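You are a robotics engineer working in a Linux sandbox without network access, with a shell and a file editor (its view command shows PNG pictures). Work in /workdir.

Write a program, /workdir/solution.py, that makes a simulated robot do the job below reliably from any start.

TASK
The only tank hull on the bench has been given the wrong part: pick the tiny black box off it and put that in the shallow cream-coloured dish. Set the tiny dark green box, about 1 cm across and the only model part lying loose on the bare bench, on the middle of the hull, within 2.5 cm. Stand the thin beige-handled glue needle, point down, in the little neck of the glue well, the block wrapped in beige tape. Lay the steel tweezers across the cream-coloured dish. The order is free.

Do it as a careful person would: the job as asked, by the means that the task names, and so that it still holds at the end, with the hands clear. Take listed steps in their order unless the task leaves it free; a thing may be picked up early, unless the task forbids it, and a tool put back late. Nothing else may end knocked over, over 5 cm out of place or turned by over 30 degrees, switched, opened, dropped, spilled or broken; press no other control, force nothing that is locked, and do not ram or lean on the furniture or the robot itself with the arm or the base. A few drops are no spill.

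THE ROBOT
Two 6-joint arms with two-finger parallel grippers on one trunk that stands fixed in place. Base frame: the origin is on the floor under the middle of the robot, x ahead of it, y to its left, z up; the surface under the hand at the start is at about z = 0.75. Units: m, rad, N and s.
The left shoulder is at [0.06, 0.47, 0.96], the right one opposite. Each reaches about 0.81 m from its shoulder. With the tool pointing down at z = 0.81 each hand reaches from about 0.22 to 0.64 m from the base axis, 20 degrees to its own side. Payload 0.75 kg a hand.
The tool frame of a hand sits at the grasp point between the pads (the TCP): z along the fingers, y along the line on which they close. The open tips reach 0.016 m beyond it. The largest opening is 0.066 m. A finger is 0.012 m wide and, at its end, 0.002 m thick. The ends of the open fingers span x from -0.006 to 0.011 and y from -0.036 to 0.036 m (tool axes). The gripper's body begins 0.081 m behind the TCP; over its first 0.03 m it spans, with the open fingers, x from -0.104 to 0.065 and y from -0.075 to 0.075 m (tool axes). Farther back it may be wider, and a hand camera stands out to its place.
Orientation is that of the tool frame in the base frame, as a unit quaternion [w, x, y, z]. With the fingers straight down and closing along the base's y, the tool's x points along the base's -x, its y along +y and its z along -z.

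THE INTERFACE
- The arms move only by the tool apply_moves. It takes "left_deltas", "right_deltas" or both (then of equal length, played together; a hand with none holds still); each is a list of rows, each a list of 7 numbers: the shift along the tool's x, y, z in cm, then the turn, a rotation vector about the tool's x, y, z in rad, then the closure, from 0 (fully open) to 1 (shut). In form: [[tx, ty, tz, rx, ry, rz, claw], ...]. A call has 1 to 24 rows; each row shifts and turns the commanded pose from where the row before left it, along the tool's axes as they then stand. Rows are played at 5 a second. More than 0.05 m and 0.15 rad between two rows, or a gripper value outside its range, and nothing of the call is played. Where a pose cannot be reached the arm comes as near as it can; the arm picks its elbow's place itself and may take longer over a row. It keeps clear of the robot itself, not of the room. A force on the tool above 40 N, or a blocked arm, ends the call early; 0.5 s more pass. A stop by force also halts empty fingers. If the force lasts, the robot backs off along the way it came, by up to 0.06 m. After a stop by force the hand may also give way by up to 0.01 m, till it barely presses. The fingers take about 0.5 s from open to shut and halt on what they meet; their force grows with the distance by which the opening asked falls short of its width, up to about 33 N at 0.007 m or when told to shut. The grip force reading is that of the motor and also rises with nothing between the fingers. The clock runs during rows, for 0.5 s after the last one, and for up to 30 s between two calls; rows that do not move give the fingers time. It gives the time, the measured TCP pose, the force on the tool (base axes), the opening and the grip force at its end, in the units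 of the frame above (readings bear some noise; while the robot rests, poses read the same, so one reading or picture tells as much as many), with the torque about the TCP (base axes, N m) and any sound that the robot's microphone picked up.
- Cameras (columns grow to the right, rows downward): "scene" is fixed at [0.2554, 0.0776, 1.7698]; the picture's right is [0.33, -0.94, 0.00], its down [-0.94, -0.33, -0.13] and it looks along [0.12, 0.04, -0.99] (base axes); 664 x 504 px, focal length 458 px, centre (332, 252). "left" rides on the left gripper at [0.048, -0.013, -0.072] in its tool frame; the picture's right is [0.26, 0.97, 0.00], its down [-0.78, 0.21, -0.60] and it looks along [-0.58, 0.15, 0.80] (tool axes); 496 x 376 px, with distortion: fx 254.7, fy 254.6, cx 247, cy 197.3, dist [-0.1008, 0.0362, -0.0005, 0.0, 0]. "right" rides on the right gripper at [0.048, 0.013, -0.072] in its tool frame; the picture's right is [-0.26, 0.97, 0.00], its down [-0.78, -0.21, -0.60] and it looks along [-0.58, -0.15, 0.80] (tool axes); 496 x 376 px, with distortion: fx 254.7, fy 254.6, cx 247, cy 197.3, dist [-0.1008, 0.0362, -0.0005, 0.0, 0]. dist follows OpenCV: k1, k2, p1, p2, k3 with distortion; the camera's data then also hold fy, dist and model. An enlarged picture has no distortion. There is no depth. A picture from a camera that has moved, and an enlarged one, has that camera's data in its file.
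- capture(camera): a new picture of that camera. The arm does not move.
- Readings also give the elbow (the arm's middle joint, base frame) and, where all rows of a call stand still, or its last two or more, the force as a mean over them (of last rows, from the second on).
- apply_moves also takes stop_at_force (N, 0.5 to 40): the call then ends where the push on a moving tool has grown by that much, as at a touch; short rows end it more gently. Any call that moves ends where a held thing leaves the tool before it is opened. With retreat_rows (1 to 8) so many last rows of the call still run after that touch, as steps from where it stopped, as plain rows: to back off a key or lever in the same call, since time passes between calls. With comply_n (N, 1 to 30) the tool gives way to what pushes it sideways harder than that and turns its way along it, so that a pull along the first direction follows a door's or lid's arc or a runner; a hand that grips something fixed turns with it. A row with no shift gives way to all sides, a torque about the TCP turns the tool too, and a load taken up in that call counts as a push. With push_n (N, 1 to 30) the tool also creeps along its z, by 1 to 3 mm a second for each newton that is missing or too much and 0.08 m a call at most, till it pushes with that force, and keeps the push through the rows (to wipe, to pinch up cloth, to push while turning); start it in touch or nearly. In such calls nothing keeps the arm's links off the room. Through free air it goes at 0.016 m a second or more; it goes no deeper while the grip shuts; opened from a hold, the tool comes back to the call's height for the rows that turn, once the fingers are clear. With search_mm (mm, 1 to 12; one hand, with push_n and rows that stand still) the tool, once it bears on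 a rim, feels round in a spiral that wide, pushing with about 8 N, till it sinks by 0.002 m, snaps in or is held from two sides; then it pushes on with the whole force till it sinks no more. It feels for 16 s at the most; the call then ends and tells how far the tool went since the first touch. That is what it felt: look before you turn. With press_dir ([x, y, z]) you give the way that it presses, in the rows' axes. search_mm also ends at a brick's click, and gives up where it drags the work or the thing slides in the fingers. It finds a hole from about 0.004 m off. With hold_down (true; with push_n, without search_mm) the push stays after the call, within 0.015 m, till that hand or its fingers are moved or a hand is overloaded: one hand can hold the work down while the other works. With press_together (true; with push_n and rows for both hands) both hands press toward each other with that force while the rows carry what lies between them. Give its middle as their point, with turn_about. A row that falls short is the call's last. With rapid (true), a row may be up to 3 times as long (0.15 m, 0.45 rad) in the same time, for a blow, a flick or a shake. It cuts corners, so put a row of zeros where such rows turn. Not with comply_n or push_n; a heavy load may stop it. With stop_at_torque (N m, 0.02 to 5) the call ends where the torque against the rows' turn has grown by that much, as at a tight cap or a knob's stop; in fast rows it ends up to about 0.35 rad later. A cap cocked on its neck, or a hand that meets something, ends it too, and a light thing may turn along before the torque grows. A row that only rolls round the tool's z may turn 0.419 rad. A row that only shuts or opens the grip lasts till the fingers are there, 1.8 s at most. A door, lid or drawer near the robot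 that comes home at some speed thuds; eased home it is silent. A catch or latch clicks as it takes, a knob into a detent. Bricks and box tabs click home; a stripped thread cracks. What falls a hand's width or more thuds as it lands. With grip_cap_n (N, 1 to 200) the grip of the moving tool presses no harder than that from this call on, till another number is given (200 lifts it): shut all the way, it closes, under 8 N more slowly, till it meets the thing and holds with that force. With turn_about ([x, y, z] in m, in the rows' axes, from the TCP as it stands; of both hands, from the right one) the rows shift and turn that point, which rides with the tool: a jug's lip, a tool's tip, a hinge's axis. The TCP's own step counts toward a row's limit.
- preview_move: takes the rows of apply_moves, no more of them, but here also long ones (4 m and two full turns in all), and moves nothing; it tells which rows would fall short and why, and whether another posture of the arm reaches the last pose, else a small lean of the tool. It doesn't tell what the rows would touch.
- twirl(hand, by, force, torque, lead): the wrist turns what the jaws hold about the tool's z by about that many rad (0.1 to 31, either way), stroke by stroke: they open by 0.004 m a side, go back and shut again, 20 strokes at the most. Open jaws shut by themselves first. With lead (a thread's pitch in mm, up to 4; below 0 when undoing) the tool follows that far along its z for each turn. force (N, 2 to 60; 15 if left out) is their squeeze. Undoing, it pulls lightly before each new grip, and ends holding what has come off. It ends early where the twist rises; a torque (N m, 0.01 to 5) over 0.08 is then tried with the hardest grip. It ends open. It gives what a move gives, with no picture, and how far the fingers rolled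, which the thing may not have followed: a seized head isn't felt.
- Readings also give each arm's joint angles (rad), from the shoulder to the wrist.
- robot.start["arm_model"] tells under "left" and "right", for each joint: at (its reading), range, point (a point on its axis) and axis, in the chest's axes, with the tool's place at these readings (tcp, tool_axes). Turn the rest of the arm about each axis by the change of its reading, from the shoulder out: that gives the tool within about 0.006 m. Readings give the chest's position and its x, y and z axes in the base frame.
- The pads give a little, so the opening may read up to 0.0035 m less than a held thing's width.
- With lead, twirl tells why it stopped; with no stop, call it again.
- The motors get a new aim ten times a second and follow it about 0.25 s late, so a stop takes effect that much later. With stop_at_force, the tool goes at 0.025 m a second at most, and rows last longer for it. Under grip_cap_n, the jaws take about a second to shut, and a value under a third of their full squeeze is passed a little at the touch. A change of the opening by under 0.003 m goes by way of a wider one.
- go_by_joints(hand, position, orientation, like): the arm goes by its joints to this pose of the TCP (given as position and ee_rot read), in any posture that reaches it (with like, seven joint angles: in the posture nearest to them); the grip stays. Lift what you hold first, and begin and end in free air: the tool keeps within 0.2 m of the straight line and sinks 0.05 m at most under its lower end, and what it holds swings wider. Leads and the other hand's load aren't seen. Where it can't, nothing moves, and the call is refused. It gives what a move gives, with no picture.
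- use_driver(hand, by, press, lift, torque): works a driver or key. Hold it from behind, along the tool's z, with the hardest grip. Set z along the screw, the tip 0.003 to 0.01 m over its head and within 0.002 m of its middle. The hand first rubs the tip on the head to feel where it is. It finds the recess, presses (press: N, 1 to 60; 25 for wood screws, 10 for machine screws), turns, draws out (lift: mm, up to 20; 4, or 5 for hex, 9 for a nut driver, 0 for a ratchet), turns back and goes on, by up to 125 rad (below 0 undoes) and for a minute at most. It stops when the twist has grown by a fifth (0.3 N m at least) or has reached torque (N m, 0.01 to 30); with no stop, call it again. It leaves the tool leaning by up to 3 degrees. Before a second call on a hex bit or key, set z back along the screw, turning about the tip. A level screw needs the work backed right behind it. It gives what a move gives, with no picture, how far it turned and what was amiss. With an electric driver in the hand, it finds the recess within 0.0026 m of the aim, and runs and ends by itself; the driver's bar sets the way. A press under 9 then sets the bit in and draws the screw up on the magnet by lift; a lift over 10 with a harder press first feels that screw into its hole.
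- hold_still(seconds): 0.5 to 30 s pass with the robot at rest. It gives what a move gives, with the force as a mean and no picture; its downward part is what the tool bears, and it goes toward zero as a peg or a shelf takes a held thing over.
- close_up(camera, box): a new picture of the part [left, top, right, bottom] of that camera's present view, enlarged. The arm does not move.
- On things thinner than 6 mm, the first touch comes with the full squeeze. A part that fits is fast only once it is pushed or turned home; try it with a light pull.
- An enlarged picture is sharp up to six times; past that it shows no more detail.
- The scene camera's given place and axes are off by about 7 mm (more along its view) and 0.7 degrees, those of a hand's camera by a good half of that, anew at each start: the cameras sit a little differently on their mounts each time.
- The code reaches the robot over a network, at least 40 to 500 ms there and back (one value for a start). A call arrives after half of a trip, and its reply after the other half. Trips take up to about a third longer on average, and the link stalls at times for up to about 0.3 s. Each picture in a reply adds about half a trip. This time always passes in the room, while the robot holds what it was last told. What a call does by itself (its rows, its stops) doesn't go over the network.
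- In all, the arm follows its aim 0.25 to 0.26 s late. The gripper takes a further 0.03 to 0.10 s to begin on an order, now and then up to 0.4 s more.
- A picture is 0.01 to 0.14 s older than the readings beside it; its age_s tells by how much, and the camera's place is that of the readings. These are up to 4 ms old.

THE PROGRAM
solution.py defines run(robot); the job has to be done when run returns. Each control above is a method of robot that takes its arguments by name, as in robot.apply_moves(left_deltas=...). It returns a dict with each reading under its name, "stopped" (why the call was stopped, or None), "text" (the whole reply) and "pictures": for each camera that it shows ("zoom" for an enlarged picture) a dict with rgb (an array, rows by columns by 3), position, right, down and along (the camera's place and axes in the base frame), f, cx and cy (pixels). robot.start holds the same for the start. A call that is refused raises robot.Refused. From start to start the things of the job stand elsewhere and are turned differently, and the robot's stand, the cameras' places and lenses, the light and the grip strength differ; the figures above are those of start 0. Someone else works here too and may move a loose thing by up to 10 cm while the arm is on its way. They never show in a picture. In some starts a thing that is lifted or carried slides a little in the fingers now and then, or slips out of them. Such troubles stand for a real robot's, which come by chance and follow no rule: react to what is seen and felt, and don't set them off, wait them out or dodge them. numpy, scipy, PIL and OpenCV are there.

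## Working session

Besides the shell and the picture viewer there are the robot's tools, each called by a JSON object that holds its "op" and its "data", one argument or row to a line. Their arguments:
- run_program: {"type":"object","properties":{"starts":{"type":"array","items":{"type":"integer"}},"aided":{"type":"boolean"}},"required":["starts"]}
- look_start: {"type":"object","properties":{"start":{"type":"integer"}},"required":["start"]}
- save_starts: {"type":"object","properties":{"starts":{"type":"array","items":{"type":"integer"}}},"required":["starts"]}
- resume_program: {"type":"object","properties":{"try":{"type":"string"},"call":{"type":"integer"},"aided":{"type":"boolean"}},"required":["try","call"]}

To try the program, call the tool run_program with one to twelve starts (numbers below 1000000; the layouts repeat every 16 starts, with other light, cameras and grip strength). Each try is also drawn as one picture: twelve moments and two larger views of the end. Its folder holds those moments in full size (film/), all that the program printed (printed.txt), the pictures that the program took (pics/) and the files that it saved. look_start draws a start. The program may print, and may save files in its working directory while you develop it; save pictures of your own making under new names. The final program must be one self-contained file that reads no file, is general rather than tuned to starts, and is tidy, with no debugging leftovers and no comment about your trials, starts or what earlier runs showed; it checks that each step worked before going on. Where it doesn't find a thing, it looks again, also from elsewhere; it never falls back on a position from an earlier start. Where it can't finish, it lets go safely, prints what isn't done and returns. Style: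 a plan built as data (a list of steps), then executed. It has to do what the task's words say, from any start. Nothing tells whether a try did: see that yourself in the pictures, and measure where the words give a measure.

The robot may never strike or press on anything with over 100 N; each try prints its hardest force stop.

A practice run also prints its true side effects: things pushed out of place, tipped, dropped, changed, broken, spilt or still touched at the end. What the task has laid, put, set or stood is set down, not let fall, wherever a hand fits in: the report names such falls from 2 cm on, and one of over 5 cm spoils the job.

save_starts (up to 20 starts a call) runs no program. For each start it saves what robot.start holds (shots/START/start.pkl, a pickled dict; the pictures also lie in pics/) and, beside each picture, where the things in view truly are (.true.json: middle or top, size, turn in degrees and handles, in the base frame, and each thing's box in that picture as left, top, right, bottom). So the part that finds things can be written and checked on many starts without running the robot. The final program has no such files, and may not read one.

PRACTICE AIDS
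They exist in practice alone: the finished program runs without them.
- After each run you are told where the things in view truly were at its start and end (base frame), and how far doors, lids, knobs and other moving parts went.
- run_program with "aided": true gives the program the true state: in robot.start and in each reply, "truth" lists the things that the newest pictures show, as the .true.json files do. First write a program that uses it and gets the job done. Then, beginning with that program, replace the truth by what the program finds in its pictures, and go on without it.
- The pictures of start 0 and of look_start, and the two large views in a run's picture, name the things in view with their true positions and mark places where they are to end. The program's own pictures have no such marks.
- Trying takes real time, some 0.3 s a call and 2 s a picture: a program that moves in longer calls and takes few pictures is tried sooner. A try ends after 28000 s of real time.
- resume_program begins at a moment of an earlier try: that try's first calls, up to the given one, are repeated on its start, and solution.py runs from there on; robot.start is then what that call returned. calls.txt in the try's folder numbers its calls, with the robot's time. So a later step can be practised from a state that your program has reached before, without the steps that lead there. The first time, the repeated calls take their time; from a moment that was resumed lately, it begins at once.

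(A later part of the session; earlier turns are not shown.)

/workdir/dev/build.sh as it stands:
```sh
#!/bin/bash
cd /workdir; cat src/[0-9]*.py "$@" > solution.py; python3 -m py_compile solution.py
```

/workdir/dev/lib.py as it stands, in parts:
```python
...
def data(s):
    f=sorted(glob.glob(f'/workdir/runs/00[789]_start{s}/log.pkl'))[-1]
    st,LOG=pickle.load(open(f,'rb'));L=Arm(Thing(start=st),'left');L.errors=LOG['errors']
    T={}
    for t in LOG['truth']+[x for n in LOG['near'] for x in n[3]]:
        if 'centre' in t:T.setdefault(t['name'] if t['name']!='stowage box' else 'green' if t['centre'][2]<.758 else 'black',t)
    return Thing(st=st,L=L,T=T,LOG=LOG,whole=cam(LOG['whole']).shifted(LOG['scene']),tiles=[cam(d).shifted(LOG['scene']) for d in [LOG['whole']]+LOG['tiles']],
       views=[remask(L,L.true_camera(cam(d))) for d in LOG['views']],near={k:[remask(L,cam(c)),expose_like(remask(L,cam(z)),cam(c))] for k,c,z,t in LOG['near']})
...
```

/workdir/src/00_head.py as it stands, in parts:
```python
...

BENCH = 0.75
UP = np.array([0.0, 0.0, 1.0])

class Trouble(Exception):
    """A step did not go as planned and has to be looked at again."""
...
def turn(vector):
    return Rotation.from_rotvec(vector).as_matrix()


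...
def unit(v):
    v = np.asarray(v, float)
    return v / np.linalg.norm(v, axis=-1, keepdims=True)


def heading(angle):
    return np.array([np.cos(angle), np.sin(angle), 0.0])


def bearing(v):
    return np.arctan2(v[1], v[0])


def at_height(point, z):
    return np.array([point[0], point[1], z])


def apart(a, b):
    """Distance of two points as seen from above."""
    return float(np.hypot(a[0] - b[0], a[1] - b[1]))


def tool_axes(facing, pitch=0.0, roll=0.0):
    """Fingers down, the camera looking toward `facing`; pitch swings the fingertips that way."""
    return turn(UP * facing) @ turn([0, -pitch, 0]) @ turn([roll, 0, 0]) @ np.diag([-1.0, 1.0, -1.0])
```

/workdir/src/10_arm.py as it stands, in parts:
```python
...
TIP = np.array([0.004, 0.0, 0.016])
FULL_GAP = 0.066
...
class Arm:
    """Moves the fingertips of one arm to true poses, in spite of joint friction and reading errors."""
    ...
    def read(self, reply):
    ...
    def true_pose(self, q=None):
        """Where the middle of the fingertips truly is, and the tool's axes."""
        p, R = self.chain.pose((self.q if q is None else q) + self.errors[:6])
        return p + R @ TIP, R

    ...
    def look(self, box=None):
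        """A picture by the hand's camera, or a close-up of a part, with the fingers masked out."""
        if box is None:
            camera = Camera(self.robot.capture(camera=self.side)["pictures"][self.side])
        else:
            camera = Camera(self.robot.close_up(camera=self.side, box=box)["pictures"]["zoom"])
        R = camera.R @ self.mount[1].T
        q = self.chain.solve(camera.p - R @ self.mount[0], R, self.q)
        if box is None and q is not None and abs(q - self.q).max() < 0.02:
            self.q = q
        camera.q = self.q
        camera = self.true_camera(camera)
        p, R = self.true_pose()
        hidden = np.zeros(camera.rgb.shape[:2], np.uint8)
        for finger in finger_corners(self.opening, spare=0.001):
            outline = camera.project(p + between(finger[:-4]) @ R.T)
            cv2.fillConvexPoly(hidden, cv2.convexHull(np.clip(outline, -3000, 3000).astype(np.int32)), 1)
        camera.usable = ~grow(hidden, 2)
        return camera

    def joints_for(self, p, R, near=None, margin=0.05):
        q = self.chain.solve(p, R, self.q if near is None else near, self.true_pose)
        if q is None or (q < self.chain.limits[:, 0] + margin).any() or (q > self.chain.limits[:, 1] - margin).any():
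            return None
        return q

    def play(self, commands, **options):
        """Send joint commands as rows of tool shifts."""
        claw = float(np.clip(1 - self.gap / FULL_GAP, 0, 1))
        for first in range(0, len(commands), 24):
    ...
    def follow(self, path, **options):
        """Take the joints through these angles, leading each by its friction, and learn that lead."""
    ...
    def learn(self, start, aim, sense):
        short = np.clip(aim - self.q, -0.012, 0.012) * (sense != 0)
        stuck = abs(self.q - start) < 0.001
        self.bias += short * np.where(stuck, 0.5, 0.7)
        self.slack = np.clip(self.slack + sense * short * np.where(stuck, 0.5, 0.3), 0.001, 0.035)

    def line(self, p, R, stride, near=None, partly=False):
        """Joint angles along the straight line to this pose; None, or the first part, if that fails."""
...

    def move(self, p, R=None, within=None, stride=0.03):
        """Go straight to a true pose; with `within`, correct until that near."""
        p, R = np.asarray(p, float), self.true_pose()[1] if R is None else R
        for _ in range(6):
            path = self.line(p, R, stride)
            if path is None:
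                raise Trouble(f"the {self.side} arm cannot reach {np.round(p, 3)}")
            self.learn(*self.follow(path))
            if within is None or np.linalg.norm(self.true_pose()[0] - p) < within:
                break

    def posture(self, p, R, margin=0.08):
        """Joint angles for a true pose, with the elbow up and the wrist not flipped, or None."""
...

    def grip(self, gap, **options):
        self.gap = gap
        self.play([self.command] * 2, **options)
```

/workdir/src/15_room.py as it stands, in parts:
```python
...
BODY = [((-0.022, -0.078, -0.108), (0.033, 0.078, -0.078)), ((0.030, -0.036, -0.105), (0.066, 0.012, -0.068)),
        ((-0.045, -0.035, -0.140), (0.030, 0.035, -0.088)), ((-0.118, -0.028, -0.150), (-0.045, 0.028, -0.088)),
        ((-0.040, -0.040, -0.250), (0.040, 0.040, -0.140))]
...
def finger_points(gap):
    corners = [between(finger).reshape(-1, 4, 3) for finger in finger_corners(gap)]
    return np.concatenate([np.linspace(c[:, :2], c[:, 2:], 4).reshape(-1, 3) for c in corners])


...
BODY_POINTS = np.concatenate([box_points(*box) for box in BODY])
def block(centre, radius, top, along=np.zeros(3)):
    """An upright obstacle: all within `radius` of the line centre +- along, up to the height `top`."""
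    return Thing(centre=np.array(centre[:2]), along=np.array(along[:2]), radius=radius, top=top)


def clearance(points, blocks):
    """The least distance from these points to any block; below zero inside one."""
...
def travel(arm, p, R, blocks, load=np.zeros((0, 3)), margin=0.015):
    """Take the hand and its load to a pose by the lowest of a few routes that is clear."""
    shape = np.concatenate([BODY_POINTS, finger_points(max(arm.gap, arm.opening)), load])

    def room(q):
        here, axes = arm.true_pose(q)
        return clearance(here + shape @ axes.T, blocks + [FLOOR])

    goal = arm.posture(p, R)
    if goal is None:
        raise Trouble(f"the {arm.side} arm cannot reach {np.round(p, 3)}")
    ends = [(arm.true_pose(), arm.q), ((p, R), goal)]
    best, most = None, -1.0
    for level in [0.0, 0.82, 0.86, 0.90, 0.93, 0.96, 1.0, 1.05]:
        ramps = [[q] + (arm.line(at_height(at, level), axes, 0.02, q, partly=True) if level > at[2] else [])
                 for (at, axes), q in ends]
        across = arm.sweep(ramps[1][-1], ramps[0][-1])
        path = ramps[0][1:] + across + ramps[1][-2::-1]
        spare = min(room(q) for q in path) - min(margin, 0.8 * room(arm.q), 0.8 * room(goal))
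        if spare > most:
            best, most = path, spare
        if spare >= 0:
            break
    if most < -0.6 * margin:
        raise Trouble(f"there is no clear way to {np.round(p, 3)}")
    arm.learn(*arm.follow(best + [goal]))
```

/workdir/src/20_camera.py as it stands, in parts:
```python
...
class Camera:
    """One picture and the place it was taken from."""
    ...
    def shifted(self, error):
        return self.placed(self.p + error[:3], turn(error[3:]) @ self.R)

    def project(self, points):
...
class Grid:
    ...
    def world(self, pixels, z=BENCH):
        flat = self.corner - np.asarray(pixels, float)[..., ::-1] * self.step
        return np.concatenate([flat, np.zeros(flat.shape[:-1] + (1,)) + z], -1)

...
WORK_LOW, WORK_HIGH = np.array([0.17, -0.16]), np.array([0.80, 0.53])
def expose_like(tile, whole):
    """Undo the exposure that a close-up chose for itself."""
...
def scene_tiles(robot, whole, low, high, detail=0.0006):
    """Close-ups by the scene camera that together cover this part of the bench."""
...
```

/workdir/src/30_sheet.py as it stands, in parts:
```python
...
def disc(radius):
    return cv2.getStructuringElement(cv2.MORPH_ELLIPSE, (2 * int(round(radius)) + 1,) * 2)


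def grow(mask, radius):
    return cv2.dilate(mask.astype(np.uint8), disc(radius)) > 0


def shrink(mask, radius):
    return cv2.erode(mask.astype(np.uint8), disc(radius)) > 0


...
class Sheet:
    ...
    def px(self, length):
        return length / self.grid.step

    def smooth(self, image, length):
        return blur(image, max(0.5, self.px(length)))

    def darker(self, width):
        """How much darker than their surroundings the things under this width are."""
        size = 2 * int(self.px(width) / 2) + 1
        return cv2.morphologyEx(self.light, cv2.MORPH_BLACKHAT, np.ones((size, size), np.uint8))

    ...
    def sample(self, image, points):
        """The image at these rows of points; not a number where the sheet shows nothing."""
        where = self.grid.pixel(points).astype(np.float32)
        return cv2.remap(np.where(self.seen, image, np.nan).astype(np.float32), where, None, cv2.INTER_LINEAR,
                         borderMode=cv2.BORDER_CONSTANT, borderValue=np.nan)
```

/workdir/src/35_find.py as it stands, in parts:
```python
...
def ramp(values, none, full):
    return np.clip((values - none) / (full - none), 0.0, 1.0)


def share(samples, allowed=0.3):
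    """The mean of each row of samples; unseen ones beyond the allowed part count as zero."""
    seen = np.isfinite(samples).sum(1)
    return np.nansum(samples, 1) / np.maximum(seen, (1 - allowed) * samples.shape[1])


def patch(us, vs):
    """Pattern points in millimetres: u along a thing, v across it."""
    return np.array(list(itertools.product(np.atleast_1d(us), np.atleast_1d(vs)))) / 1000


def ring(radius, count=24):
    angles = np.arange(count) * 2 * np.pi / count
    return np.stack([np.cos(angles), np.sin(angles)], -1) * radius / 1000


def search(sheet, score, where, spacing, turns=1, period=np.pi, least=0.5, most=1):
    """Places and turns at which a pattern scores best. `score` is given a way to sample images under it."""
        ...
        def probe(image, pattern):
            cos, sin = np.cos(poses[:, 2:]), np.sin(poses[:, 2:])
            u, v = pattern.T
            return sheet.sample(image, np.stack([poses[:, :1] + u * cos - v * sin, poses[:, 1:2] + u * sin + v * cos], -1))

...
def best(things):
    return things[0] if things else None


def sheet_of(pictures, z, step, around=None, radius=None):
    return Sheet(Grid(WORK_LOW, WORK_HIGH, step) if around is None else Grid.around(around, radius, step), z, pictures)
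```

```bash
cd /workdir; export OMP_NUM_THREADS=1 OPENBLAS_NUM_THREADS=1; cat > src/36_things.py <<'E'
DECK, RIM, DISH_FLOOR, NECK_TOP, LID_TOP = (BENCH + h for h in (0.013, 0.013, 0.0015, 0.039, 0.131))
DISH_RADIUS, BOX_HEIGHT, TWEEZERS_HALF = 0.0475, 0.003, 0.07
HANDLE_HALF, HANDLE_RADIUS, WIRE = 0.012, 0.002, 0.044


def greenness(sheet, length):
    return sheet.smooth(sheet.yellow - 2 * sheet.red, length)


def find_hull(pictures, around=None, radius=None):
    """A dull green deck between two dark tracks."""
    sheet = sheet_of(pictures, DECK, 0.001, around, radius)
    dark = ramp(sheet.light, -0.45, -0.75)
    deck = dark * ramp(greenness(sheet, 0.0012), 0.09, 0.19)
    along = np.linspace(-40, 40, 9)

    def score(probe):
        body = np.minimum(share(probe(deck, patch(along, [-12, -6, 6, 12]))),
                          share(probe(dark - deck, patch(along, [-18, -16.5, 16.5, 18]))) + 0.2)
        ends = share(np.c_[probe(dark, patch([-48, -45, 45, 48], [-16, 0, 16])),
                           probe(1 - dark, patch([-58, -53, 53, 58], [-16, 0, 16]))], 0.5)
        return body * ends * (0.5 + 0.5 * share(probe(1 - dark, patch(along, [-32, 32])), 0.5))

    return best(search(sheet, score, sheet.smooth(deck, 0.005) > 0.5, 0.004, 18, least=0.45))


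def find_dish(pictures, around=None, radius=None):
    """A cream disc with nothing of that colour just outside it."""
    sheet = sheet_of(pictures, RIM, 0.001, around, radius)
    cream = ramp(sheet.smooth(sheet.yellow, 0.0007), 0.12, 0.27)
    inside, outside = (np.concatenate([ring(r, 32) for r in radii]) for radii in ((38, 43, 46), (49, 52, 57)))

    def score(probe):
        return share(probe(cream, inside), 0.45) * share(probe(1 - cream, outside), 0.45)

    return best(search(sheet, score, sheet.smooth(cream, 0.03) > 0.25, 0.005, least=0.68))


def find_boxes(pictures, colour, level, around=None, radius=None):
    """Tiny boxes of this colour lying at that level, those on the barest ground first."""
    sheet = sheet_of(pictures, level + 0.7 * BOX_HEIGHT, 0.0006 if radius is None else max(0.0002, radius / 300), around, radius)
    light, green = sheet.smooth(sheet.light, 0.0003), greenness(sheet, 0.0005)
    coloured = (green > 0.31) & (light < -0.85) if colour == "green" else (green < 0.15) & (light < -1.25)
    coloured = grow(shrink(coloured & sheet.seen, sheet.px(0.0007)), sheet.px(0.0007))
    bare = ((light > -0.6) & (abs(sheet.yellow) < 0.12)).astype(np.float32)
    boxes = []
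    for outline in cv2.findContours(coloured.astype(np.uint8), cv2.RETR_EXTERNAL, cv2.CHAIN_APPROX_NONE)[0]:
        corners = sheet.grid.world(cv2.boxPoints(cv2.minAreaRect(outline)), level)
        short, long = sorted(np.diff(corners[:3], axis=0), key=np.linalg.norm)
        width, length = (np.linalg.norm(side) + sheet.grid.step for side in (short, long))
        filled = cv2.contourArea(outline) * sheet.grid.step ** 2 / (np.linalg.norm(np.cross(short, long)) + 1e-12)
        if 0.0062 < length < 0.0115 and 0.0025 < width < min(0.008, length / 1.1) and filled > 0.7:
            at = corners.mean(0)
            ground = share(sheet.sample(bare, at[:2] + np.r_[ring(9), ring(14), ring(20), ring(28)][None]), 0.6)[0]
            boxes.append(Thing(at=at, angle=bearing(long), width=width, length=length, score=ground))
    return sorted(boxes, key=lambda box: -box.score)


def find_tweezers(pictures, around=None, radius=None, level=BENCH):
    """A narrow grey V; its angle points from the hinge to the tips."""
    sheet = sheet_of(pictures, level + 0.003, 0.001, around, radius)
    thin = ramp(sheet.darker(0.016), 0.05, 0.22) * (abs(sheet.smooth(sheet.red, 0.001)) < 0.1)
    plain = 1 - np.maximum(thin, ramp(sheet.light, -0.7, -1.0))
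    along = np.linspace(-66, 66, 20)
    spread = np.interp(along, [-70, -45, 70], [0, 0.5, 6.5])

    def blades(extra):
        return np.stack([np.r_[along, along], np.r_[spread + extra, -spread - extra]], -1) / 1000

    near = np.maximum(thin, 0.8 * cv2.dilate(thin, disc(2)))

    def score(probe):
        ends = share(np.c_[probe(near, patch(-68, 0)), probe(near, patch(67, [-6.5, 6.5])),
                           probe(1 - thin, patch([-74, -80], 0)), probe(1 - thin, patch([74, 80], [-7, 7]))], 0.6)
        return share(probe(near, blades(0))) * share(probe(plain, np.r_[blades(8), blades(12)])) * (0.7 + 0.3 * ends)

    lonely = sheet.smooth(plain, 0.015) > 0.45
    return best(search(sheet, score, (near > 0.5) & lonely & (sheet.smooth(thin, 0.003) > 0.3), 0.003, 90, 2 * np.pi, least=0.6))


def find_needle(pictures, around=None, radius=None, level=BENCH):
    """A beige handle with a fine wire; it is placed by its handle, and its angle points to the tip."""
    sheet = sheet_of(pictures, level + HANDLE_RADIUS, 0.0005, around, radius)
    handle = ramp(sheet.darker(0.009), 0.08, 0.22) * ramp(sheet.smooth(sheet.yellow, 0.0005), 0.3, 0.48)
    wire = ramp(sheet.darker(0.003), 0.04, 0.14)
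    near = np.maximum(wire, 0.8 * cv2.dilate(wire, disc(3)))
    clear = 1 - np.maximum(wire, handle)
    along = np.linspace(15, 52, 12)

    def score(probe):
        grip = share(probe(handle, patch(np.linspace(-11, 11, 9), [-1, 0, 1])))
        ends = share(probe(1 - handle, patch([-15, -13, 13, 15], [-1.3, 1.3])))
        sides = share(probe(clear, np.r_[patch(along, [-3.5, 3.5]), patch([-9, -3, 3, 9], [-5, 5])]))
        return grip * share(probe(near, patch(along, 0)), 0.5) * sides * (0.6 + 0.4 * ends)

    return best(search(sheet, score, sheet.smooth(handle, 0.0015) > 0.5, 0.0015, 120, 2 * np.pi, least=0.5))


def find_neck(pictures, around=None, radius=None):
    """A pale ring round a darker hole, with beige tape all about it."""
    sheet = sheet_of(pictures, NECK_TOP, 0.0006 if radius is None else max(0.0002, radius / 300), around, radius)
    light, yellow = sheet.smooth(sheet.light, 0.0002), sheet.smooth(sheet.yellow, 0.0005)
    grey, beige = ramp(yellow, 0.3, 0.15), ramp(yellow, 0.2, 0.35)

    def score(probe):
        rim = probe(light, ring(5.8))
        step = share(ramp(rim - probe(light, ring(4.4)), 0.0, 0.3) + ramp(rim - probe(light, ring(3.0)), 0.0, 0.3)) / 2
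        return step * share(probe(grey, ring(5.8))) * share(probe(beige, np.r_[ring(15), ring(19)]), 0.5)

    where = (sheet.smooth(grey, 0.002) > 0.5) & (sheet.smooth(beige, 0.012) > 0.45)
    return best(search(sheet, score, where, 0.0012, least=0.45))


def find_lids(pictures):
    """The plain pale tops of the bottles, which are what stands tallest here."""
    sheet = sheet_of(pictures, LID_TOP, 0.001)
    pale = ramp(sheet.light, -0.1, 0.02) * ramp(sheet.smooth(sheet.yellow + sheet.red, 0.001), 0.02, 0.06) * (sheet.red < 0.1)

    def score(probe):
        step = probe(sheet.light, ring(11.5)) - probe(sheet.light, ring(16.5))
        return share(probe(pale, np.r_[ring(5), ring(12)])) * share(ramp(step, 0.0, 0.08))

    return search(sheet, score, sheet.smooth(pale, 0.005) > 0.6, 0.003, least=0.6, most=4)


E
dev/build.sh dev/x3.py; cat > dev/det.py <<'E'
import sys;sys.path.insert(0,'/workdir/dev')
from lib import *
def show(t,ref=None,off=0):
    if t is None:return '   NONE   '
    o=f'{t.score:.2f}'
    if ref is not None:o+=' %4.1f %4.1f'%tuple((t.at-ref)[:2]*1e3)
    return o+' a%4.0f'%np.degrees(t.angle)
for s in map(int,sys.argv[1:]):
    d=data(s);T=d.T;t0=time.time();C=lambda k:np.array(T[k]['centre']);tt=[]
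    def tm(f,*a):
        t=time.time();r=f(*a);tt.append(round(time.time()-t,1));return r
    h=tm(find_hull,d.tiles);g=h.at-C('glue-stained reject hull')
    di=tm(find_dish,d.tiles);tw=tm(find_tweezers,d.tiles);ne=tm(find_needle,d.tiles);nk=tm(find_neck,d.tiles);li=tm(find_lids,d.tiles)
    gr=[b for b in tm(find_boxes,d.tiles,'green',BENCH) if apart(b.at,di.at)>.048];bl=find_boxes(d.tiles,'black',DECK,h.at,.06)
    print(s,'H',show(h,C('glue-stained reject hull')),'|D',show(di,C('taped flap dish')+g)[:-6],'|T',show(tw,C('steel tweezers')+g),T['steel tweezers']['yaw'],'|N',show(ne,C('glue needle')+g-[0,.022,0]),'|K',show(nk)[:4],'|L',[round(float(l.score),2) for l in li],'|G',[round(float(b.score),2) for b in gr],'|B',len(bl),sum(tt).__round__())
    if d.near:
        N=d.near;f=lambda fn,k,r,rad,*a:show(fn(N[k],*a,r.at,rad),r.at) if k in N and r else '-'
        fb=lambda P,c,l,a,r:best(find_boxes(P,c,l,a,r))
        print('    H',f(find_hull,'black',h,.12),'|D',f(find_dish,'taped flap dish',di,.15)[:-6],'|T',f(find_tweezers,'steel tweezers',tw,.15),'|N',f(find_needle,'glue needle',ne,.1),'|K',f(find_neck,'taped glue well',nk,.04)[:-6],'|G',f(fb,'green',best(gr),.04,'green',BENCH),'|B',f(fb,'black',best(bl),.04,'black',DECK))
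E
(python3 dev/det.py 0 1 2 3 4 5 6 7 > v/a.txt 2>&1 & python3 dev/det.py 8 9 10 11 12 13 14 15 > v/b.txt 2>&1; wait); cat v/a.txt v/b.txt
```

```text
0 H 1.00  0.2  0.0 a  -0 |D 0.98  1.7 -1.2 |T 0.99  2.5 -4.6 a 151 152.0 |N 0.93  2.8  0.1 a  90 |K 0.89 |L [1.0, 1.0] |G [] |B 1 14
    H 0.75 -0.0 -0.7 a   4 |D 0.94  0.3  0.6 |T 0.97 -1.5 -0.1 a 151 |N 0.97 -0.0  0.5 a  90 |K 0.89  0.3  0.3 |G - |B 0.31 -36.8 16.3 a  -9
1 H 1.00  5.1 -0.1 a   1 |D 0.94  1.8 -0.5 |T 0.96  0.5  3.6 a  22 23.0 |N 0.93  3.9 -0.4 a  90 |K 0.87 |L [1.0, 1.0] |G [1.0, 0.21] |B 1 13
2 H 1.00 18.1 -1.9 a  -0 |D 0.98 -0.7 -0.5 |T 0.97 -2.3 -3.9 a 153 153.0 |N 0.94 -1.7  0.0 a  90 |K 0.88 |L [1.0, 1.0] |G [1.0, 0.14, 0.05, 0.03] |B 3 9
3 H 1.00  8.0  1.2 a   1 |D 0.95  2.5 -1.4 |T 0.98  1.3 -2.0 a 144 144.0 |N 0.95  3.4 -0.7 a  90 |K 0.89 |L [1.0, 1.0] |G [0.92] |B 1 12
4 H 1.00 -9.5 -4.5 a   0 |D 0.94  2.7 -1.3 |T 0.99  4.2  0.1 a 263 -97.0 |N 0.95  0.3  1.2 a  90 |K 0.88 |L [1.0, 1.0] |G [1.0, 0.31, 0.05] |B 1 11
    H 0.85 -3.0 -1.0 a   0 |D 0.89 -0.3  0.0 |T 0.99 -0.8  0.9 a 261 |N 1.00 -0.1  0.0 a  90 |K 0.87  0.4  1.4 |G 1.00  0.2 -0.7 a -38 |B 0.32 -35.8 16.2 a  -4
5 H 1.00  2.0  3.0 a   1 |D 0.97  0.0  0.7 |T 0.97  3.0 -3.7 a 176 175.0 |N 0.96  2.1 -0.5 a  90 |K 0.89 |L [1.0, 1.0] |G [1.0, 0.25, 0.09, 0.05] |B 3 12
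    H 0.76  3.0 -0.2 a   0 |D 0.95  0.3 -0.6 |T 0.97 -0.2  0.4 a 175 |N 0.98  0.0 -0.5 a  90 |K 0.88 -0.2 -0.1 |G 1.00  0.2  0.1 a -76 |B    NONE   
6 H 0.98 -13.0 -3.5 a   0 |D 0.92  6.7 -0.5 |T 0.97  9.2 -2.9 a 182 -177.0 |N 0.97  5.8  1.0 a  89 |K 0.90 |L [1.0, 1.0] |G [1.0, 0.22] |B 2 12
    H 0.79  3.5 -1.0 a   1 |D 0.93  0.6  0.3 |T 0.98 -1.9  0.0 a 183 |N 0.99  0.4 -0.5 a  90 |K 0.88  0.2 -0.6 |G 1.00  0.4  0.3 a -54 |B    NONE   
7 H 1.00 -1.8 -0.6 a   0 |D 0.90  4.8  0.1 |T 0.97  4.2 -2.5 a 149 149.0 |N 0.94  4.7 -0.9 a  90 |K 0.88 |L [1.0, 1.0] |G [1.0] |B 1 12
    H 0.79  7.1 -1.1 a  -2 |D 0.95  0.0  1.2 |T 0.96  1.2  0.0 a 149 |N 0.99  0.1 -0.5 a  90 |K 0.88  0.7  0.4 |G 1.00  0.4  0.2 a-104 |B 0.10  0.3 -0.4 a -90
8 H 1.00  4.0  0.6 a  -0 |D 0.96 -2.1 -0.2 |T 0.99  2.0 -0.6 a 235 -125.0 |N 0.93 -2.0 -0.1 a  90 |K 0.89 |L [1.0, 1.0] |G [1.0, 0.12, 0.04, 0.03] |B 2 14
9 H 0.98 -4.3  0.5 a   0 |D 0.97 -0.7 -1.4 |T 0.96 -3.1  2.6 a  14 14.0 |N 0.93 -1.0 -0.9 a  90 |K 0.87 |L [1.0, 1.0] |G [0.99, 0.01] |B 1 13
10 H 0.99 -4.3  0.5 a   0 |D 0.94  4.4 -0.4 |T 0.98  6.9 -1.0 a 217 -144.0 |N 0.96  4.7  0.5 a  90 |K 0.87 |L [1.0, 1.0] |G [1.0, 0.11] |B 1 12
    H 0.77  2.0  1.8 a   0 |D 0.92  0.3  0.6 |T 0.91 -0.2  1.1 a 217 |N 0.97  0.1  0.0 a  90 |K 0.87 -0.2 -0.4 |G 1.00  0.5  0.2 a -72 |B 0.10  0.0  0.2 a -90
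11 H 0.96  3.5  0.5 a   0 |D 0.95 -2.5  1.3 |T 0.99 -6.9 -1.4 a  84 84.0 |N 0.92 -2.4  0.0 a  90 |K 0.86 |L [1.0, 1.0] |G [1.0] |B 1 14
12 H 1.00  6.4  3.7 a  -1 |D 0.88 -0.2 -1.1 |T 0.99 -1.4  2.7 a 357 -4.0 |N 0.99 -0.6 -0.7 a  90 |K 0.83 |L [1.0, 1.0] |G [1.0, 0.21] |B 1 14
13 H 1.00 -5.0  1.5 a   1 |D 0.92  1.9  0.7 |T 0.98  4.5  5.2 a 322 -39.0 |N 0.91  4.5 -0.5 a  90 |K 0.88 |L [1.0, 1.0, 0.6] |G [1.0, 0.18] |B 1 16
    H 0.77  1.8  1.0 a   1 |D 0.90  0.6 -0.6 |T - |N 0.99  0.1 -0.0 a  91 |K 0.87  0.5  0.1 |G 1.00  0.7 -0.3 a -49 |B 0.10 -0.3 -0.3 a -90
14 H 1.00 -5.0 -2.0 a   0 |D 0.96  0.0 -1.9 |T 0.98 -0.1 -4.0 a 167 167.0 |N 0.93 -1.9 -0.5 a  90 |K 0.88 |L [1.0, 1.0] |G [1.0] |B 1 15
    H 0.85 -5.2 -1.3 a   4 |D 0.96 -1.3  1.2 |T 0.96  0.1  1.2 a 167 |N 1.00 -0.2 -0.0 a  90 |K 0.88 -0.1  0.6 |G 1.00  0.1  0.1 a -68 |B 0.40 25.1 21.3 a-177
15 H 1.00 -4.6 -0.8 a   0 |D 0.94 -0.6  0.1 |T 0.98 -4.4 -2.6 a 123 123.0 |N 0.95 -1.3 -0.0 a  89 |K 0.90 |L [1.0, 1.0] |G [1.0, 0.08, 0.06, 0.03] |B 2 12
    H 0.77 -6.0 -0.8 a   3 |D 0.91 -1.2 -0.3 |T 0.99 -0.4 -0.7 a 122 |N 0.99 -0.5  0.1 a  90 |K 0.88 -1.4  1.4 |G 1.00 -0.1 -0.0 a -72 |B 0.08 -10.7 -15.3 a -90
```

```bash
cd /workdir; export OMP_NUM_THREADS=1 OPENBLAS_NUM_THREADS=1; python3 - <<'E'
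s=open('src/36_things.py').read()
a=s.index('def find_boxes');b=s.index('def find_tweezers')
s=s[:a]+'''def find_boxes(pictures, colour, level, around=None, radius=None):
    """Tiny boxes of this colour lying at that level, those on the barest ground first."""
    sheet = sheet_of(pictures, level + 0.7 * BOX_HEIGHT, 0.0005 if radius is None else max(0.0002, radius / 300), around, radius)
    light, green = sheet.smooth(sheet.light, 0.0003), greenness(sheet, 0.0004)
    likeness = np.where(sheet.seen, -np.maximum(light, -1.7) + (2 if colour == "green" else -2) * green, 0).astype(np.float32)
    raised = cv2.morphologyEx(likeness, cv2.MORPH_TOPHAT, square(sheet.px(0.011)))
    peak = cv2.dilate(sheet.smooth(raised, 0.001), square(sheet.px(0.008)))
    blobs = grow(shrink(raised > np.maximum(0.58 * peak, 0.25), sheet.px(0.0007)), sheet.px(0.0007))
    bare = ((light > -0.6) & (abs(sheet.yellow) < 0.12)).astype(np.float32)
    boxes = []
    for outline in cv2.findContours(blobs.astype(np.uint8), cv2.RETR_LIST, cv2.CHAIN_APPROX_NONE)[0]:
        corners = sheet.grid.world(cv2.boxPoints(cv2.minAreaRect(outline)), level)
        short, long = sorted(np.diff(corners[:3], axis=0), key=np.linalg.norm)
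        width, length = (np.linalg.norm(side) + sheet.grid.step for side in (short, long))
        filled = cv2.contourArea(outline) * sheet.grid.step ** 2 / (np.linalg.norm(np.cross(short, long)) + 1e-12)
        if not (0.0062 < length < 0.0115 and 0.0025 < width < min(0.008, length / 1.1) and filled > 0.7):
            continue
        at = corners.mean(0)
        shade, tint = (np.median(sheet.sample(image, at[:2] + ring(1)[None])) for image in (light, green))
        whole = np.isfinite(sheet.sample(light, at[:2] + ring(5.5)[None])).all()
        if whole and ((tint > 0.31 and shade < -0.85) if colour == "green" else (tint < 0.14 and shade < -1.2)):
            ground = share(sheet.sample(bare, at[:2] + np.r_[ring(9), ring(14), ring(20), ring(28)][None]), 0.6)[0]
            boxes.append(Thing(at=at, angle=bearing(long), width=width, length=length, score=ground))
    return sorted(boxes, key=lambda box: -box.score)


def on_deck(box, hull, within=0.04):
    offset = turn(-hull.angle * UP) @ (box.at - hull.at)
    return abs(offset[0]) < within and abs(offset[1]) < 0.0125


'''+s[b:]
open('src/36_things.py','w').write(s)
s=open('src/30_sheet.py').read()
s=s.replace('''def grow(mask''','''def square(width):
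    return np.ones((2 * int(width / 2) + 1,) * 2, np.uint8)


def grow(mask''',1).replace('''        size = 2 * int(self.px(width) / 2) + 1
        return cv2.morphologyEx(self.light, cv2.MORPH_BLACKHAT, np.ones((size, size), np.uint8))''','''        return cv2.morphologyEx(self.light, cv2.MORPH_BLACKHAT, square(self.px(width)))''')
open('src/30_sheet.py','w').write(s)
E
dev/build.sh dev/x3.py; cat > dev/det2.py <<'E'
import sys;sys.path.insert(0,'/workdir/dev')
from lib import *
def sh(bs,ref=None):return ' '.join('[%.2f %.1fx%.1f a%.0f'%(b.score,b.length*1e3,b.width*1e3,np.degrees(b.angle)%180)+(' %.1f %.1f]'%tuple((b.at-ref.at)[:2]*1e3) if ref else ']') for b in bs)
for s in map(int,sys.argv[1:]):
    d=data(s);h=find_hull(d.tiles);di=find_dish(d.tiles)
    gr=[b for b in find_boxes(d.tiles,'green',BENCH) if apart(b.at,di.at)>.048];bl=[b for b in find_boxes(d.tiles,'black',DECK,h.at,.06) if on_deck(b,h)]
    print(s,'G',sh(gr[:2]),'B',sh(bl),'loose black',[(b.at[:2].round(2),round(b.score,2)) for b in find_boxes(d.tiles,'black',BENCH) if b.score>.3 and not on_deck(b,h)],'green on deck',sh([b for b in find_boxes(d.tiles,'green',DECK,h.at,.06) if on_deck(b,h)]))
    if d.near:print('    ',sh(find_boxes(d.near['green'],'green',BENCH,gr[0].at,.04),gr[0]),sh([b for b in find_boxes(d.near['black'],'black',DECK,h.at,.04) if on_deck(b,h)],bl[0]))
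E
(python3 dev/det2.py 0 1 2 3 4 5 6 7 > v/a.txt 2>&1 & python3 dev/det2.py 8 9 10 11 12 13 14 15 > v/b.txt 2>&1; wait); cat v/a.txt v/b.txt
```

```text
0 G [1.00 7.6x5.4 a135] [0.11 6.9x6.2 a135] B [0.10 7.8x5.8 a90] loose black [(array([0.26, 0.04]), np.float64(0.39)), (array([ 0.41, -0.11]), np.float64(0.32))] green on deck 
     [1.00 8.3x6.0 a135 -0.1 0.8] [0.10 9.0x6.6 a90 0.4 0.4]
1 G [1.00 7.9x5.6 a153] [0.07 7.9x3.7 a135] B [0.10 8.0x5.8 a90] loose black [(array([ 0.4 , -0.06]), np.float64(0.45)), (array([ 0.42, -0.11]), np.float64(0.32))] green on deck 
2 G [1.00 8.6x5.1 a135] [0.07 7.6x6.5 a45] B [0.10 8.0x5.6 a90] loose black [] green on deck 
3 G [0.92 8.1x5.2 a23] [0.15 7.5x6.5 a0] B [0.10 7.8x6.2 a88] loose black [(array([ 0.41, -0.06]), np.float64(0.43)), (array([ 0.42, -0.11]), np.float64(0.32))] green on deck 
4 G [1.00 8.1x5.3 a141] [0.04 7.9x6.1 a117] B [0.10 8.0x5.4 a90] loose black [] green on deck 
     [1.00 8.4x5.8 a142 0.1 -0.9] [0.10 9.0x6.0 a90 -0.1 0.1]
5 G [1.00 8.3x5.8 a106] [0.05 7.7x6.2 a121] B [0.10 8.1x5.5 a93] loose black [] green on deck 
     [1.00 8.1x6.3 a105 0.0 -0.0] [0.10 8.8x6.2 a90 -0.1 -0.4]
6 G [1.00 8.2x6.0 a127] [0.30 7.6x6.9 a135] B [0.10 7.7x6.8 a86] loose black [(array([ 0.4 , -0.12]), np.float64(0.3))] green on deck 
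     [1.00 8.3x6.0 a127 0.1 0.1] [0.10 8.8x6.0 a90 0.6 -0.0]
7 G [1.00 8.1x5.7 a76] [0.11 7.2x6.1 a117] B [0.10 7.8x6.4 a90] loose black [] green on deck 
     [1.00 8.3x6.2 a75 0.1 0.4] [0.10 9.0x6.2 a90 0.7 -0.2]
8 G [1.00 9.0x5.7 a14] [0.04 7.6x6.9 a45] B [0.10 8.0x5.6 a90] loose black [] green on deck 
9 G [0.99 8.4x5.4 a172] [0.34 6.5x3.0 a45] B [0.10 8.0x5.2 a90] loose black [] green on deck 
10 G [1.00 7.9x5.7 a108] [0.12 7.6x5.9 a121] B [0.10 7.8x5.2 a90] loose black [] green on deck 
     [1.00 8.2x6.5 a108 0.0 0.0] [0.10 8.8x6.2 a90 -0.1 0.3]
11 G [1.00 8.5x5.9 a37] [0.05 7.6x6.9 a45] B [0.10 8.0x5.6 a90] loose black [] green on deck 
12 G [1.00 8.0x6.5 a0] [0.26 7.6x6.9 a45] B [0.08 8.8x5.8 a90] loose black [(array([ 0.41, -0.06]), np.float64(0.39))] green on deck 
13 G [1.00 7.9x5.4 a135] [0.14 7.2x5.9 a117] B [0.10 7.6x5.6 a90] loose black [(array([ 0.38, -0.06]), np.float64(0.44))] green on deck 
     [1.00 8.2x6.1 a133 0.6 -0.2] [0.10 8.6x5.8 a90 0.1 -0.3]
14 G [1.00 8.2x5.0 a113] [0.08 7.9x3.7 a135] B [0.10 8.2x5.4 a90] loose black [(array([ 0.28, -0.14]), np.float64(0.44)), (array([ 0.4 , -0.12]), np.float64(0.31))] green on deck 
     [1.00 8.3x6.2 a111 -0.3 0.3] [0.10 8.6x5.8 a90 -0.4 0.4]
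15 G [1.00 9.1x6.2 a106] [0.07 7.6x6.9 a45] B [0.10 8.0x5.6 a90] loose black [] green on deck 
     [1.00 8.2x6.3 a108 -0.6 -0.1] [0.10 8.8x6.2 a90 -0.9 0.4]
```

```bash
cd /workdir; python3 - <<'E'
s=open('src/10_arm.py').read()
s=s.replace('''    def move(self, p, R=None, within=None, stride=0.03):
        """Go straight to a true pose; with `within`, correct until that near."""
        p, R = np.asarray(p, float), self.true_pose()[1] if R is None else R
        for _ in range(6):
            path = self.line(p, R, stride)
            if path is None:
                raise Trouble(f"the {self.side} arm cannot reach {np.round(p, 3)}")
            self.learn(*self.follow(path))
            if within is None or np.linalg.norm(self.true_pose()[0] - p) < within:
                break
''','''    def move(self, p, R, within=None, stride=0.02, touching=False):
        """Go straight to a true pose; with `within`, correct until that near. Returns what is left to go."""
        for _ in range(6):
            path = self.line(p, R, stride)
            if path is None:
                raise Trouble(f"the {self.side} arm cannot reach {np.round(p, 3)}")
            outcome = self.follow(path + path[-1:] * 2)
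            if not touching:
                self.learn(*outcome)
            left = p - self.true_pose()[0]
            DEBUG and print('   move', np.round(p, 4), np.round(left * 1e3, 1), 'touch' * touching)
            if within is None or np.linalg.norm(left) < within:
                break
        return left
''')
s=s.replace('''    def grip(self, gap, **options):
        self.gap = gap
        self.play([self.command] * 2, **options)
''','''    def grip(self, gap, **options):
        self.gap = gap
        self.play([self.command] * 3, **options)
''')
s=s.replace('''        camera.usable = ~grow(hidden, 2)
        return camera
''','''        camera.usable = ~grow(hidden, 2)
        return camera

    def examine(self, point, radius):
        """A picture, and a close-up of what lies within that radius of a point."""
        whole = self.look()
        frame = np.array(whole.rgb.shape[1::-1])
        reach = 1.15 * radius * whole.focal[0] / ((point - whole.p) @ whole.R[:, 2])
        half = frame / 2 * np.clip(2 * reach / frame[1], 1 / 6, 0.7)
        middle = np.clip(whole.project(point), half, frame - half)
        return [whole, expose_like(self.look([int(v) for v in (*(middle - half), *(middle + half))]), whole)]
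''')
open('src/10_arm.py','w').write(s)
s=open('src/15_room.py').read()
s=s.replace("((-0.118, -0.028, -0.150), (-0.045, 0.028, -0.088))","((-0.115, -0.028, -0.150), (-0.045, 0.028, -0.098))")
s=s.replace("[0.0, 0.82, 0.86,","[0.0, 0.785, 0.80, 0.82, 0.86,")
open('src/15_room.py','w').write(s)
s=open('src/00_head.py').read()
s=s.replace("BENCH = 0.75\n","DEBUG = False\nBENCH = 0.75\n")
open('src/00_head.py','w').write(s)
E
cat > src/50_job.py <<'E'
# ---------------------------------------------------------------- what is known of the bench

LOW_THINGS, TALL_THINGS = block((0, 0), 9.0, BENCH + 0.018), block((0, 0), 9.0, BENCH + 0.14)
ASIDE = {"left": (np.array([0.2, 0.72, 0.98]), tool_axes(1.06)), "right": (np.array([0.3, -0.5, 1.0]), tool_axes(0.0))}
# Views that register the hand's camera: the spot looked at, then facing, pitch and roll in degrees.
TOUR = [((0.46, 0.27), 0, 0, 0), ((0.36, 0.20), -20, -15, 15), ((0.32, 0.13), -90, -30, 0), ((0.32, 0.13), -60, -10, -15),
        ((0.43, 0.17), -90, 0, 0), ((0.38, 0.15), -150, -10, 0), ((0.38, 0.15), 45, -10, 10), ((0.38, 0.15), 90, -20, 0),
        ((0.32, 0.13), 0, -30, 0), ((0.36, 0.10), -30, 25, 0), ((0.35, 0.12), -75, 25, 0), ((0.42, 0.22), -100, 0, 25),
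        ((0.40, 0.20), -45, 0, -25)]
NO_LOAD = np.zeros((0, 3))


def viewpoint(arm, point, R, distance, slant):
    """Where the fingertips go so that the camera sees a point this far off, `slant` from the fingers' direction."""
    return point - distance * (R @ unit([-slant, 0.1, 1.0])) - R @ (arm.mount[0] - TIP)


class Job:
    """The two arms, and where things were last seen."""

    def __init__(self, robot):
        self.robot = robot
        self.arm, self.helper = Arm(robot, "left"), Arm(robot, "right")
        self.scene_error = np.zeros(6)
        self.seen = {}
        self.lids = []
        self.held = None

    def blocks(self, *without):
        if not self.lids:
            return [TALL_THINGS]
        blocks = [block(lid.at, radius, top) for lid in self.lids for radius, top in ((0.03, 0.868), (0.018, 0.888))]
        for name, thing in self.seen.items():
            if name not in without and not (self.held and self.held.name == name):
                blocks += SHAPES[name](thing)
        return blocks

    def load(self):
        return self.held.points if self.held else NO_LOAD

    def go(self, p, R, *without, margin=0.012):
        travel(self.arm, p, R, self.blocks(*without), self.load(), margin)
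        self.check_hold()

    def room(self, p, R, gap, *without):
        """How clear of other things the hand would be at this pose; None if the arm does not reach it."""
        if self.arm.posture(p, R) is None:
            return None
        blocks = self.blocks(*without)
        return min(clearance(p + BODY_POINTS @ R.T, self.blocks() + [LOW_THINGS]),
                   clearance(p + np.r_[finger_points(gap), self.load()] @ R.T, blocks))

    def check_hold(self):
        if self.held and self.arm.opening < self.held.thinnest:
            name, self.held = self.held.name, None
            raise Trouble(f"the {name} is not in the fingers")

    def step_aside(self):
        if self.held:
            self.go(np.array([0.27, 0.52, BENCH + 0.045]), self.held.level_axes)
        else:
            self.go(*ASIDE["left"], margin=0.03)

    def scene(self):
        whole = Camera(self.robot.capture(camera="scene")["pictures"]["scene"])
        return [camera.shifted(self.scene_error) for camera in [whole] + scene_tiles(self.robot, whole, WORK_LOW, WORK_HIGH)]

    def calibrate(self):
        travel(self.helper, *ASIDE["right"], [TALL_THINGS])
        self.step_aside()
        scene, views = self.scene(), []
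        for spot, *angles in TOUR:
            R = tool_axes(*np.radians(angles))
            places = [viewpoint(self.arm, at_height(spot, BENCH), R, distance, 0.26 if angles[1] < 20 else 0.1)
                      for distance in np.arange(0.2, 0.5, 0.005)]
            place = min(places, key=lambda p: abs(p[2] - TALL_THINGS.top - 0.035))
            if self.arm.posture(place, R) is not None:
                self.go(place, R)
                views.append(self.arm.look())
        self.scene_error, agreeing = calibrate(self.arm, scene, views)
        DEBUG and print('cal', agreeing, np.degrees(self.arm.errors[:6]).round(1))

    def update(self, name, pictures, around=None, radius=None):
        thing = FINDERS[name](self, pictures, around, radius)
        DEBUG and print('  see', name, thing and (thing.at.round(4), round(np.degrees(thing.angle)), round(thing.score, 2), getattr(thing, 'placed', '')))
        if thing:
            self.seen[name] = thing
        return thing

    def survey(self):
        self.step_aside()
        pictures = self.scene()
        self.lids = find_lids(pictures) or self.lids
        return {name for name in FINDERS if self.update(name, pictures)}

    def view(self, point, R, distance, slant, radius):
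        """Bring the camera to bear on a point, with the hand turned as near to R as there is room for."""
        options = sorted(itertools.product((0, 0.02, 0.05, 0.09), (0, 0.2, -0.2, 0.4, -0.4), (0, 0.2, -0.2, 0.4, -0.4)),
                         key=lambda option: 8 * option[0] + abs(option[1]) + abs(option[2]))
        for farther, pitch, roll in options:
            leaning = R @ turn([roll, pitch, 0])
            p = viewpoint(self.arm, point, leaning, distance + farther, slant)
            points = p + np.r_[finger_points(self.arm.gap), self.load()] @ leaning.T
            if points[:, 2].min() > LOW_THINGS.top + 0.005 and (self.room(p, leaning, self.arm.gap) or 0) > 0.012:
                self.go(p, leaning)
                return self.arm.examine(point, radius)
        raise Trouble(f"there is no room to look at {np.round(point, 3)}")


E
cat > src/55_locate.py <<'E'
def locate_box(colour):
    def locate(job, pictures, around, radius):
        hull, dish = job.seen.get("hull"), job.seen.get("dish")

        def on_hull(box):
            return hull and on_deck(box, hull)

        def in_dish(box):
            return dish and apart(box.at, dish.at) < DISH_RADIUS

        def loose(box):
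            return box.score > 0.6 and not in_dish(box)

        places = [(DECK, hull, on_hull), (BENCH, None, loose)] + [(DISH_FLOOR, dish, in_dish)] * (colour == "black")
        for level, holder, belongs in places:
            area = (holder.at, 0.055) if holder and around is None else (around, radius)
            for box in filter(belongs, find_boxes(pictures, colour, level, *area)):
                box.placed = belongs is in_dish if colour == "black" else belongs is on_hull and apart(box.at, hull.at) < 0.018
                return box
        return None

    return locate


def locate_tweezers(job, pictures, around, radius):
    dish = job.seen.get("dish")
    tweezers = find_tweezers(pictures, around, radius)
    if dish and (tweezers is None or apart(tweezers.at, dish.at) < DISH_RADIUS):
        tweezers = find_tweezers(pictures, dish.at, 0.12, RIM)
        if tweezers:
            along, across, _ = abs(turn(-tweezers.angle * UP) @ (tweezers.at - dish.at))
            tweezers.level = RIM
            tweezers.placed = across < 0.025 and along + np.sqrt(DISH_RADIUS ** 2 - across ** 2) < TWEEZERS_HALF - 0.005
    elif tweezers:
        tweezers.level, tweezers.placed = BENCH, False
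    return tweezers


def locate_needle(job, pictures, around, radius):
    needle = find_needle(pictures, around, radius)
    if needle:
        needle.placed = False
    return needle


def locate_dish(job, pictures, around, radius):
    dish = find_dish(pictures, around, radius)
    if dish:
        sheet = sheet_of(pictures, DISH_FLOOR, 0.001, dish.at, 0.05)
        free = sheet.seen & sheet.near(dish.at, 0.039) & (sheet.darker(0.05) < 0.55)
        space = cv2.distanceTransform(free.astype(np.uint8), cv2.DIST_L2, 5)
        _, widest, _, pixel = cv2.minMaxLoc(space)
        dish.spot, dish.space = sheet.grid.world(pixel, DISH_FLOOR), widest * sheet.grid.step
    return dish


FINDERS = {
    "hull": lambda job, *where: find_hull(*where),
    "dish": locate_dish,
    "well": lambda job, *where: find_neck(*where),
    "black box": locate_box("black"),
    "green box": locate_box("green"),
    "tweezers": locate_tweezers,
    "needle": locate_needle,
}
SHAPES = {
    "hull": lambda hull: [block(hull.at, 0.022, BENCH + 0.018, 0.034 * heading(hull.angle))],
    "dish": lambda dish: [block(dish.at, DISH_RADIUS, RIM)],
    "well": lambda neck: [block(neck.at, 0.062, NECK_TOP - 0.008), block(neck.at, 0.008, NECK_TOP)],
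    "black box": lambda box: [],
    "green box": lambda box: [],
    "tweezers": lambda t: [block(t.at, 0.007, t.level + 0.009, (TWEEZERS_HALF - 0.005) * heading(t.angle))],
    "needle": lambda needle: [block(needle.at, 0.035, NECK_TOP + 0.05)] * needle.placed,
}


E
cat > src/60_steps.py <<'E'
# ---------------------------------------------------------------- picking up and setting down

SQUEEZE = 12.0
HOVER = 0.025


def choose_axes(job, point, gap, options, *without):
    """Of (cost, facing, pitch, roll), the one with the best mix of low cost and room."""
    chosen, lowest = None, np.inf
    for cost, *angles in sorted(options):
        if cost >= lowest:
            break
        R = tool_axes(*angles)
        room = job.room(point, R, gap, *without)
        if room is None or room < 0.002 or job.arm.posture(point + HOVER * UP, R) is None:
            continue
        cost += 60 * max(0.0, 0.02 - room) + 0.05 * abs(job.arm.posture(point, R)[5])
        if cost < lowest:
            chosen, lowest = Thing(R=R, facing=angles[0], pitch=angles[1], roll=angles[2]), cost
    if chosen is None:
        raise Trouble(f"there is no room for the hand at {np.round(point, 3)}")
    DEBUG and print('  axes', np.degrees([chosen.facing, chosen.pitch, chosen.roll]).round(), round(lowest, 2))
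    return chosen


def leanings(facings, pitches, rolls):
    """Options for choose_axes from (cost, facing) pairs and from pitches and rolls in degrees."""
    return [(cost + abs(pitch) + 1.5 * abs(roll), facing, pitch, roll)
            for cost, facing in facings for pitch in np.radians(pitches) for roll in np.radians(rolls)]


def touch_down(arm, point, R, gap):
    """Lower the fingertips onto the surface at this point, until they bear on it lightly."""
    lowest = -(finger_points(gap) @ R.T)[:, 2].min()
    arm.move(point + (lowest + 0.006) * UP, R, within=0.001, stride=0.008)
    closed = -(finger_points(0.004) @ R.T)[:, 2].min()
    for depth in (0.002, 0.004, 0.006):
        left = arm.move(point + (closed - depth) * UP, R, stride=0.003, touching=True)
        if -left[2] > 0.0012 + lowest - closed:
            break


def lift(job, height):
    p, R = job.arm.true_pose()
    job.arm.move(p + height * UP, R, stride=0.008)
    job.check_hold()


def grasp(job, name, point, axes, gap, thinnest, points=NO_LOAD):
    arm = job.arm
    arm.grip(gap)
    job.go(point + HOVER * UP, axes.R, name, margin=0.006)
    touch_down(arm, point, axes.R, gap)
    arm.grip(0.0, grip_cap_n=SQUEEZE)
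    DEBUG and print('  gap', arm.opening, arm.reply['left_grasp_force'])
    job.held = Thing(name=name, thinnest=thinnest, pitch=axes.pitch, level_axes=tool_axes(0.0, axes.pitch), points=points)
    lift(job, HOVER)
    DEBUG and print('  gap', arm.opening, arm.reply['left_grasp_force'])


def release(job, wider):
    job.held = None
    job.arm.grip(job.arm.opening + wider)
    lift(job, HOVER)
    job.arm.grip(FULL_GAP)


def steady(job, name, plan, radius):
    """Plan an approach and look from it, again and again until the thing is where the plan had it."""
    for _ in range(4):
        before = job.seen[name]
        axes, pictures = plan(before)
        thing = job.update(name, pictures, before.at, radius)
        if thing is None:
            raise Trouble(f"the {name} is not where it was")
        if apart(thing.at, before.at) < 0.012:
            return thing, axes
    raise Trouble(f"the {name} does not stay in its place")


def pick_box(job, name):
    gap = 0.02

    def axes_for(box):
        facings = [(0.0 if k % 2 == 0 else 0.8, box.angle + k * np.pi / 2) for k in range(4)]
        return choose_axes(job, box.at, gap, leanings(facings, (0, 10, -10, 20, -20), (0, 10, -10)),
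                           *["hull"] * int(box.at[2] == DECK), *["dish"] * int(box.at[2] == DISH_FLOOR))

    job.arm.grip(FULL_GAP)
    box, _ = steady(job, name, lambda box: (None, job.view(box.at, axes_for(box).R, 0.125, 0.35, 0.02)), 0.04)
    grasp(job, name, box.at, axes_for(box), gap, 0.0012)


def put_box(job, name, holder, spot, facings):
    def plan(thing):
        axes = choose_axes(job, spot(thing), 0.012, leanings(facings(thing), np.degrees(job.held.pitch) + np.array([0, 8, -8, 16, -16]),
                                                            (0, 8, -8)), holder)
        return axes, job.view(thing.at, axes.R, 0.135, 0.25, 0.05)

    before = job.seen[holder]
    thing, axes = steady(job, holder, plan, 0.17)
    point = spot(thing)
    if holder == "dish" and apart(thing.at, before.at) < 0.004:
        point = spot(before)
    job.go(point + HOVER * UP, axes.R, margin=0.006)
    touch_down(job.arm, point, axes.R, 0.005)
    job.check_hold()
    release(job, 0.007)
    box = job.update(name, job.arm.examine(point, 0.02), point, 0.03)
    if not (box and box.placed):
        raise Trouble(f"the {name} is not seen on the {holder}")


def put_in_dish(job, name):
    put_box(job, name, "dish", lambda dish: dish.spot, lambda dish: [(0.0, f) for f in np.radians(np.arange(-90, 91, 30))])


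def put_on_hull(job, name):
    put_box(job, name, "hull", lambda hull: hull.at, lambda hull: [(0.0, hull.angle + side * np.pi / 2) for side in (-1, 1)])


def pick_tweezers(job, name):
    gap = 0.026

    def axes_for(tweezers):
        facings = [(0.0, tweezers.angle), (0.0, tweezers.angle + np.pi)]
        return choose_axes(job, at_height(tweezers.at, tweezers.level), gap,
                           leanings(facings, np.arange(-40, 41, 5), np.arange(-35, 36, 5)), name, *["dish"] * int(tweezers.level == RIM))

    job.arm.grip(FULL_GAP)
    tweezers, _ = steady(job, name, lambda t: (None, job.view(t.at, axes_for(t).R, 0.19, 0.45, 0.075)), 0.19)
    axes, point = axes_for(tweezers), at_height(tweezers.at, tweezers.level)
    points = np.linspace(-TWEEZERS_HALF, TWEEZERS_HALF, 9)[:, None] * heading(tweezers.angle) @ axes.R
    grasp(job, name, point, axes, gap, 0.0003, points)


def lay_tweezers(job, name):
    def plan(dish):
        facings = [(0.0, f) for f in np.radians(np.arange(-165, 166, 15))]
        axes = choose_axes(job, dish.at, 0.02, leanings(facings, [np.degrees(job.held.pitch)], (0, 8, -8, 16, -16)), "dish")
        return axes, job.view(dish.at, axes.R, 0.135, 0.25, 0.05)

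    dish, axes = steady(job, "dish", plan, 0.17)
    job.go(dish.at + HOVER * UP, axes.R, margin=0.006)
    touch_down(job.arm, dish.at, axes.R, 0.004)
    job.check_hold()
    release(job, 0.02)
    tweezers = job.update(name, job.view(dish.at, axes.R, 0.19, 0.45, 0.075), dish.at, 0.15)
    if not (tweezers and tweezers.placed):
        raise Trouble("the tweezers are not seen across the dish")


E
cat > dev/x4.py <<'E'
DEBUG=True
def run(robot):
    job=Job(robot);job.calibrate();job.survey()
    for name,pick,put in[('black box',pick_box,put_in_dish),('green box',pick_box,put_on_hull),('tweezers',pick_tweezers,lay_tweezers)]:
        print('==',name)
        try: pick(job,name);put(job,name)
        except Trouble as e:
            print('TROUBLE',e);lift(job,.02)
            if job.held:return
    job.survey()
E
dev/build.sh dev/x4.py
```

```text
(no output)
```

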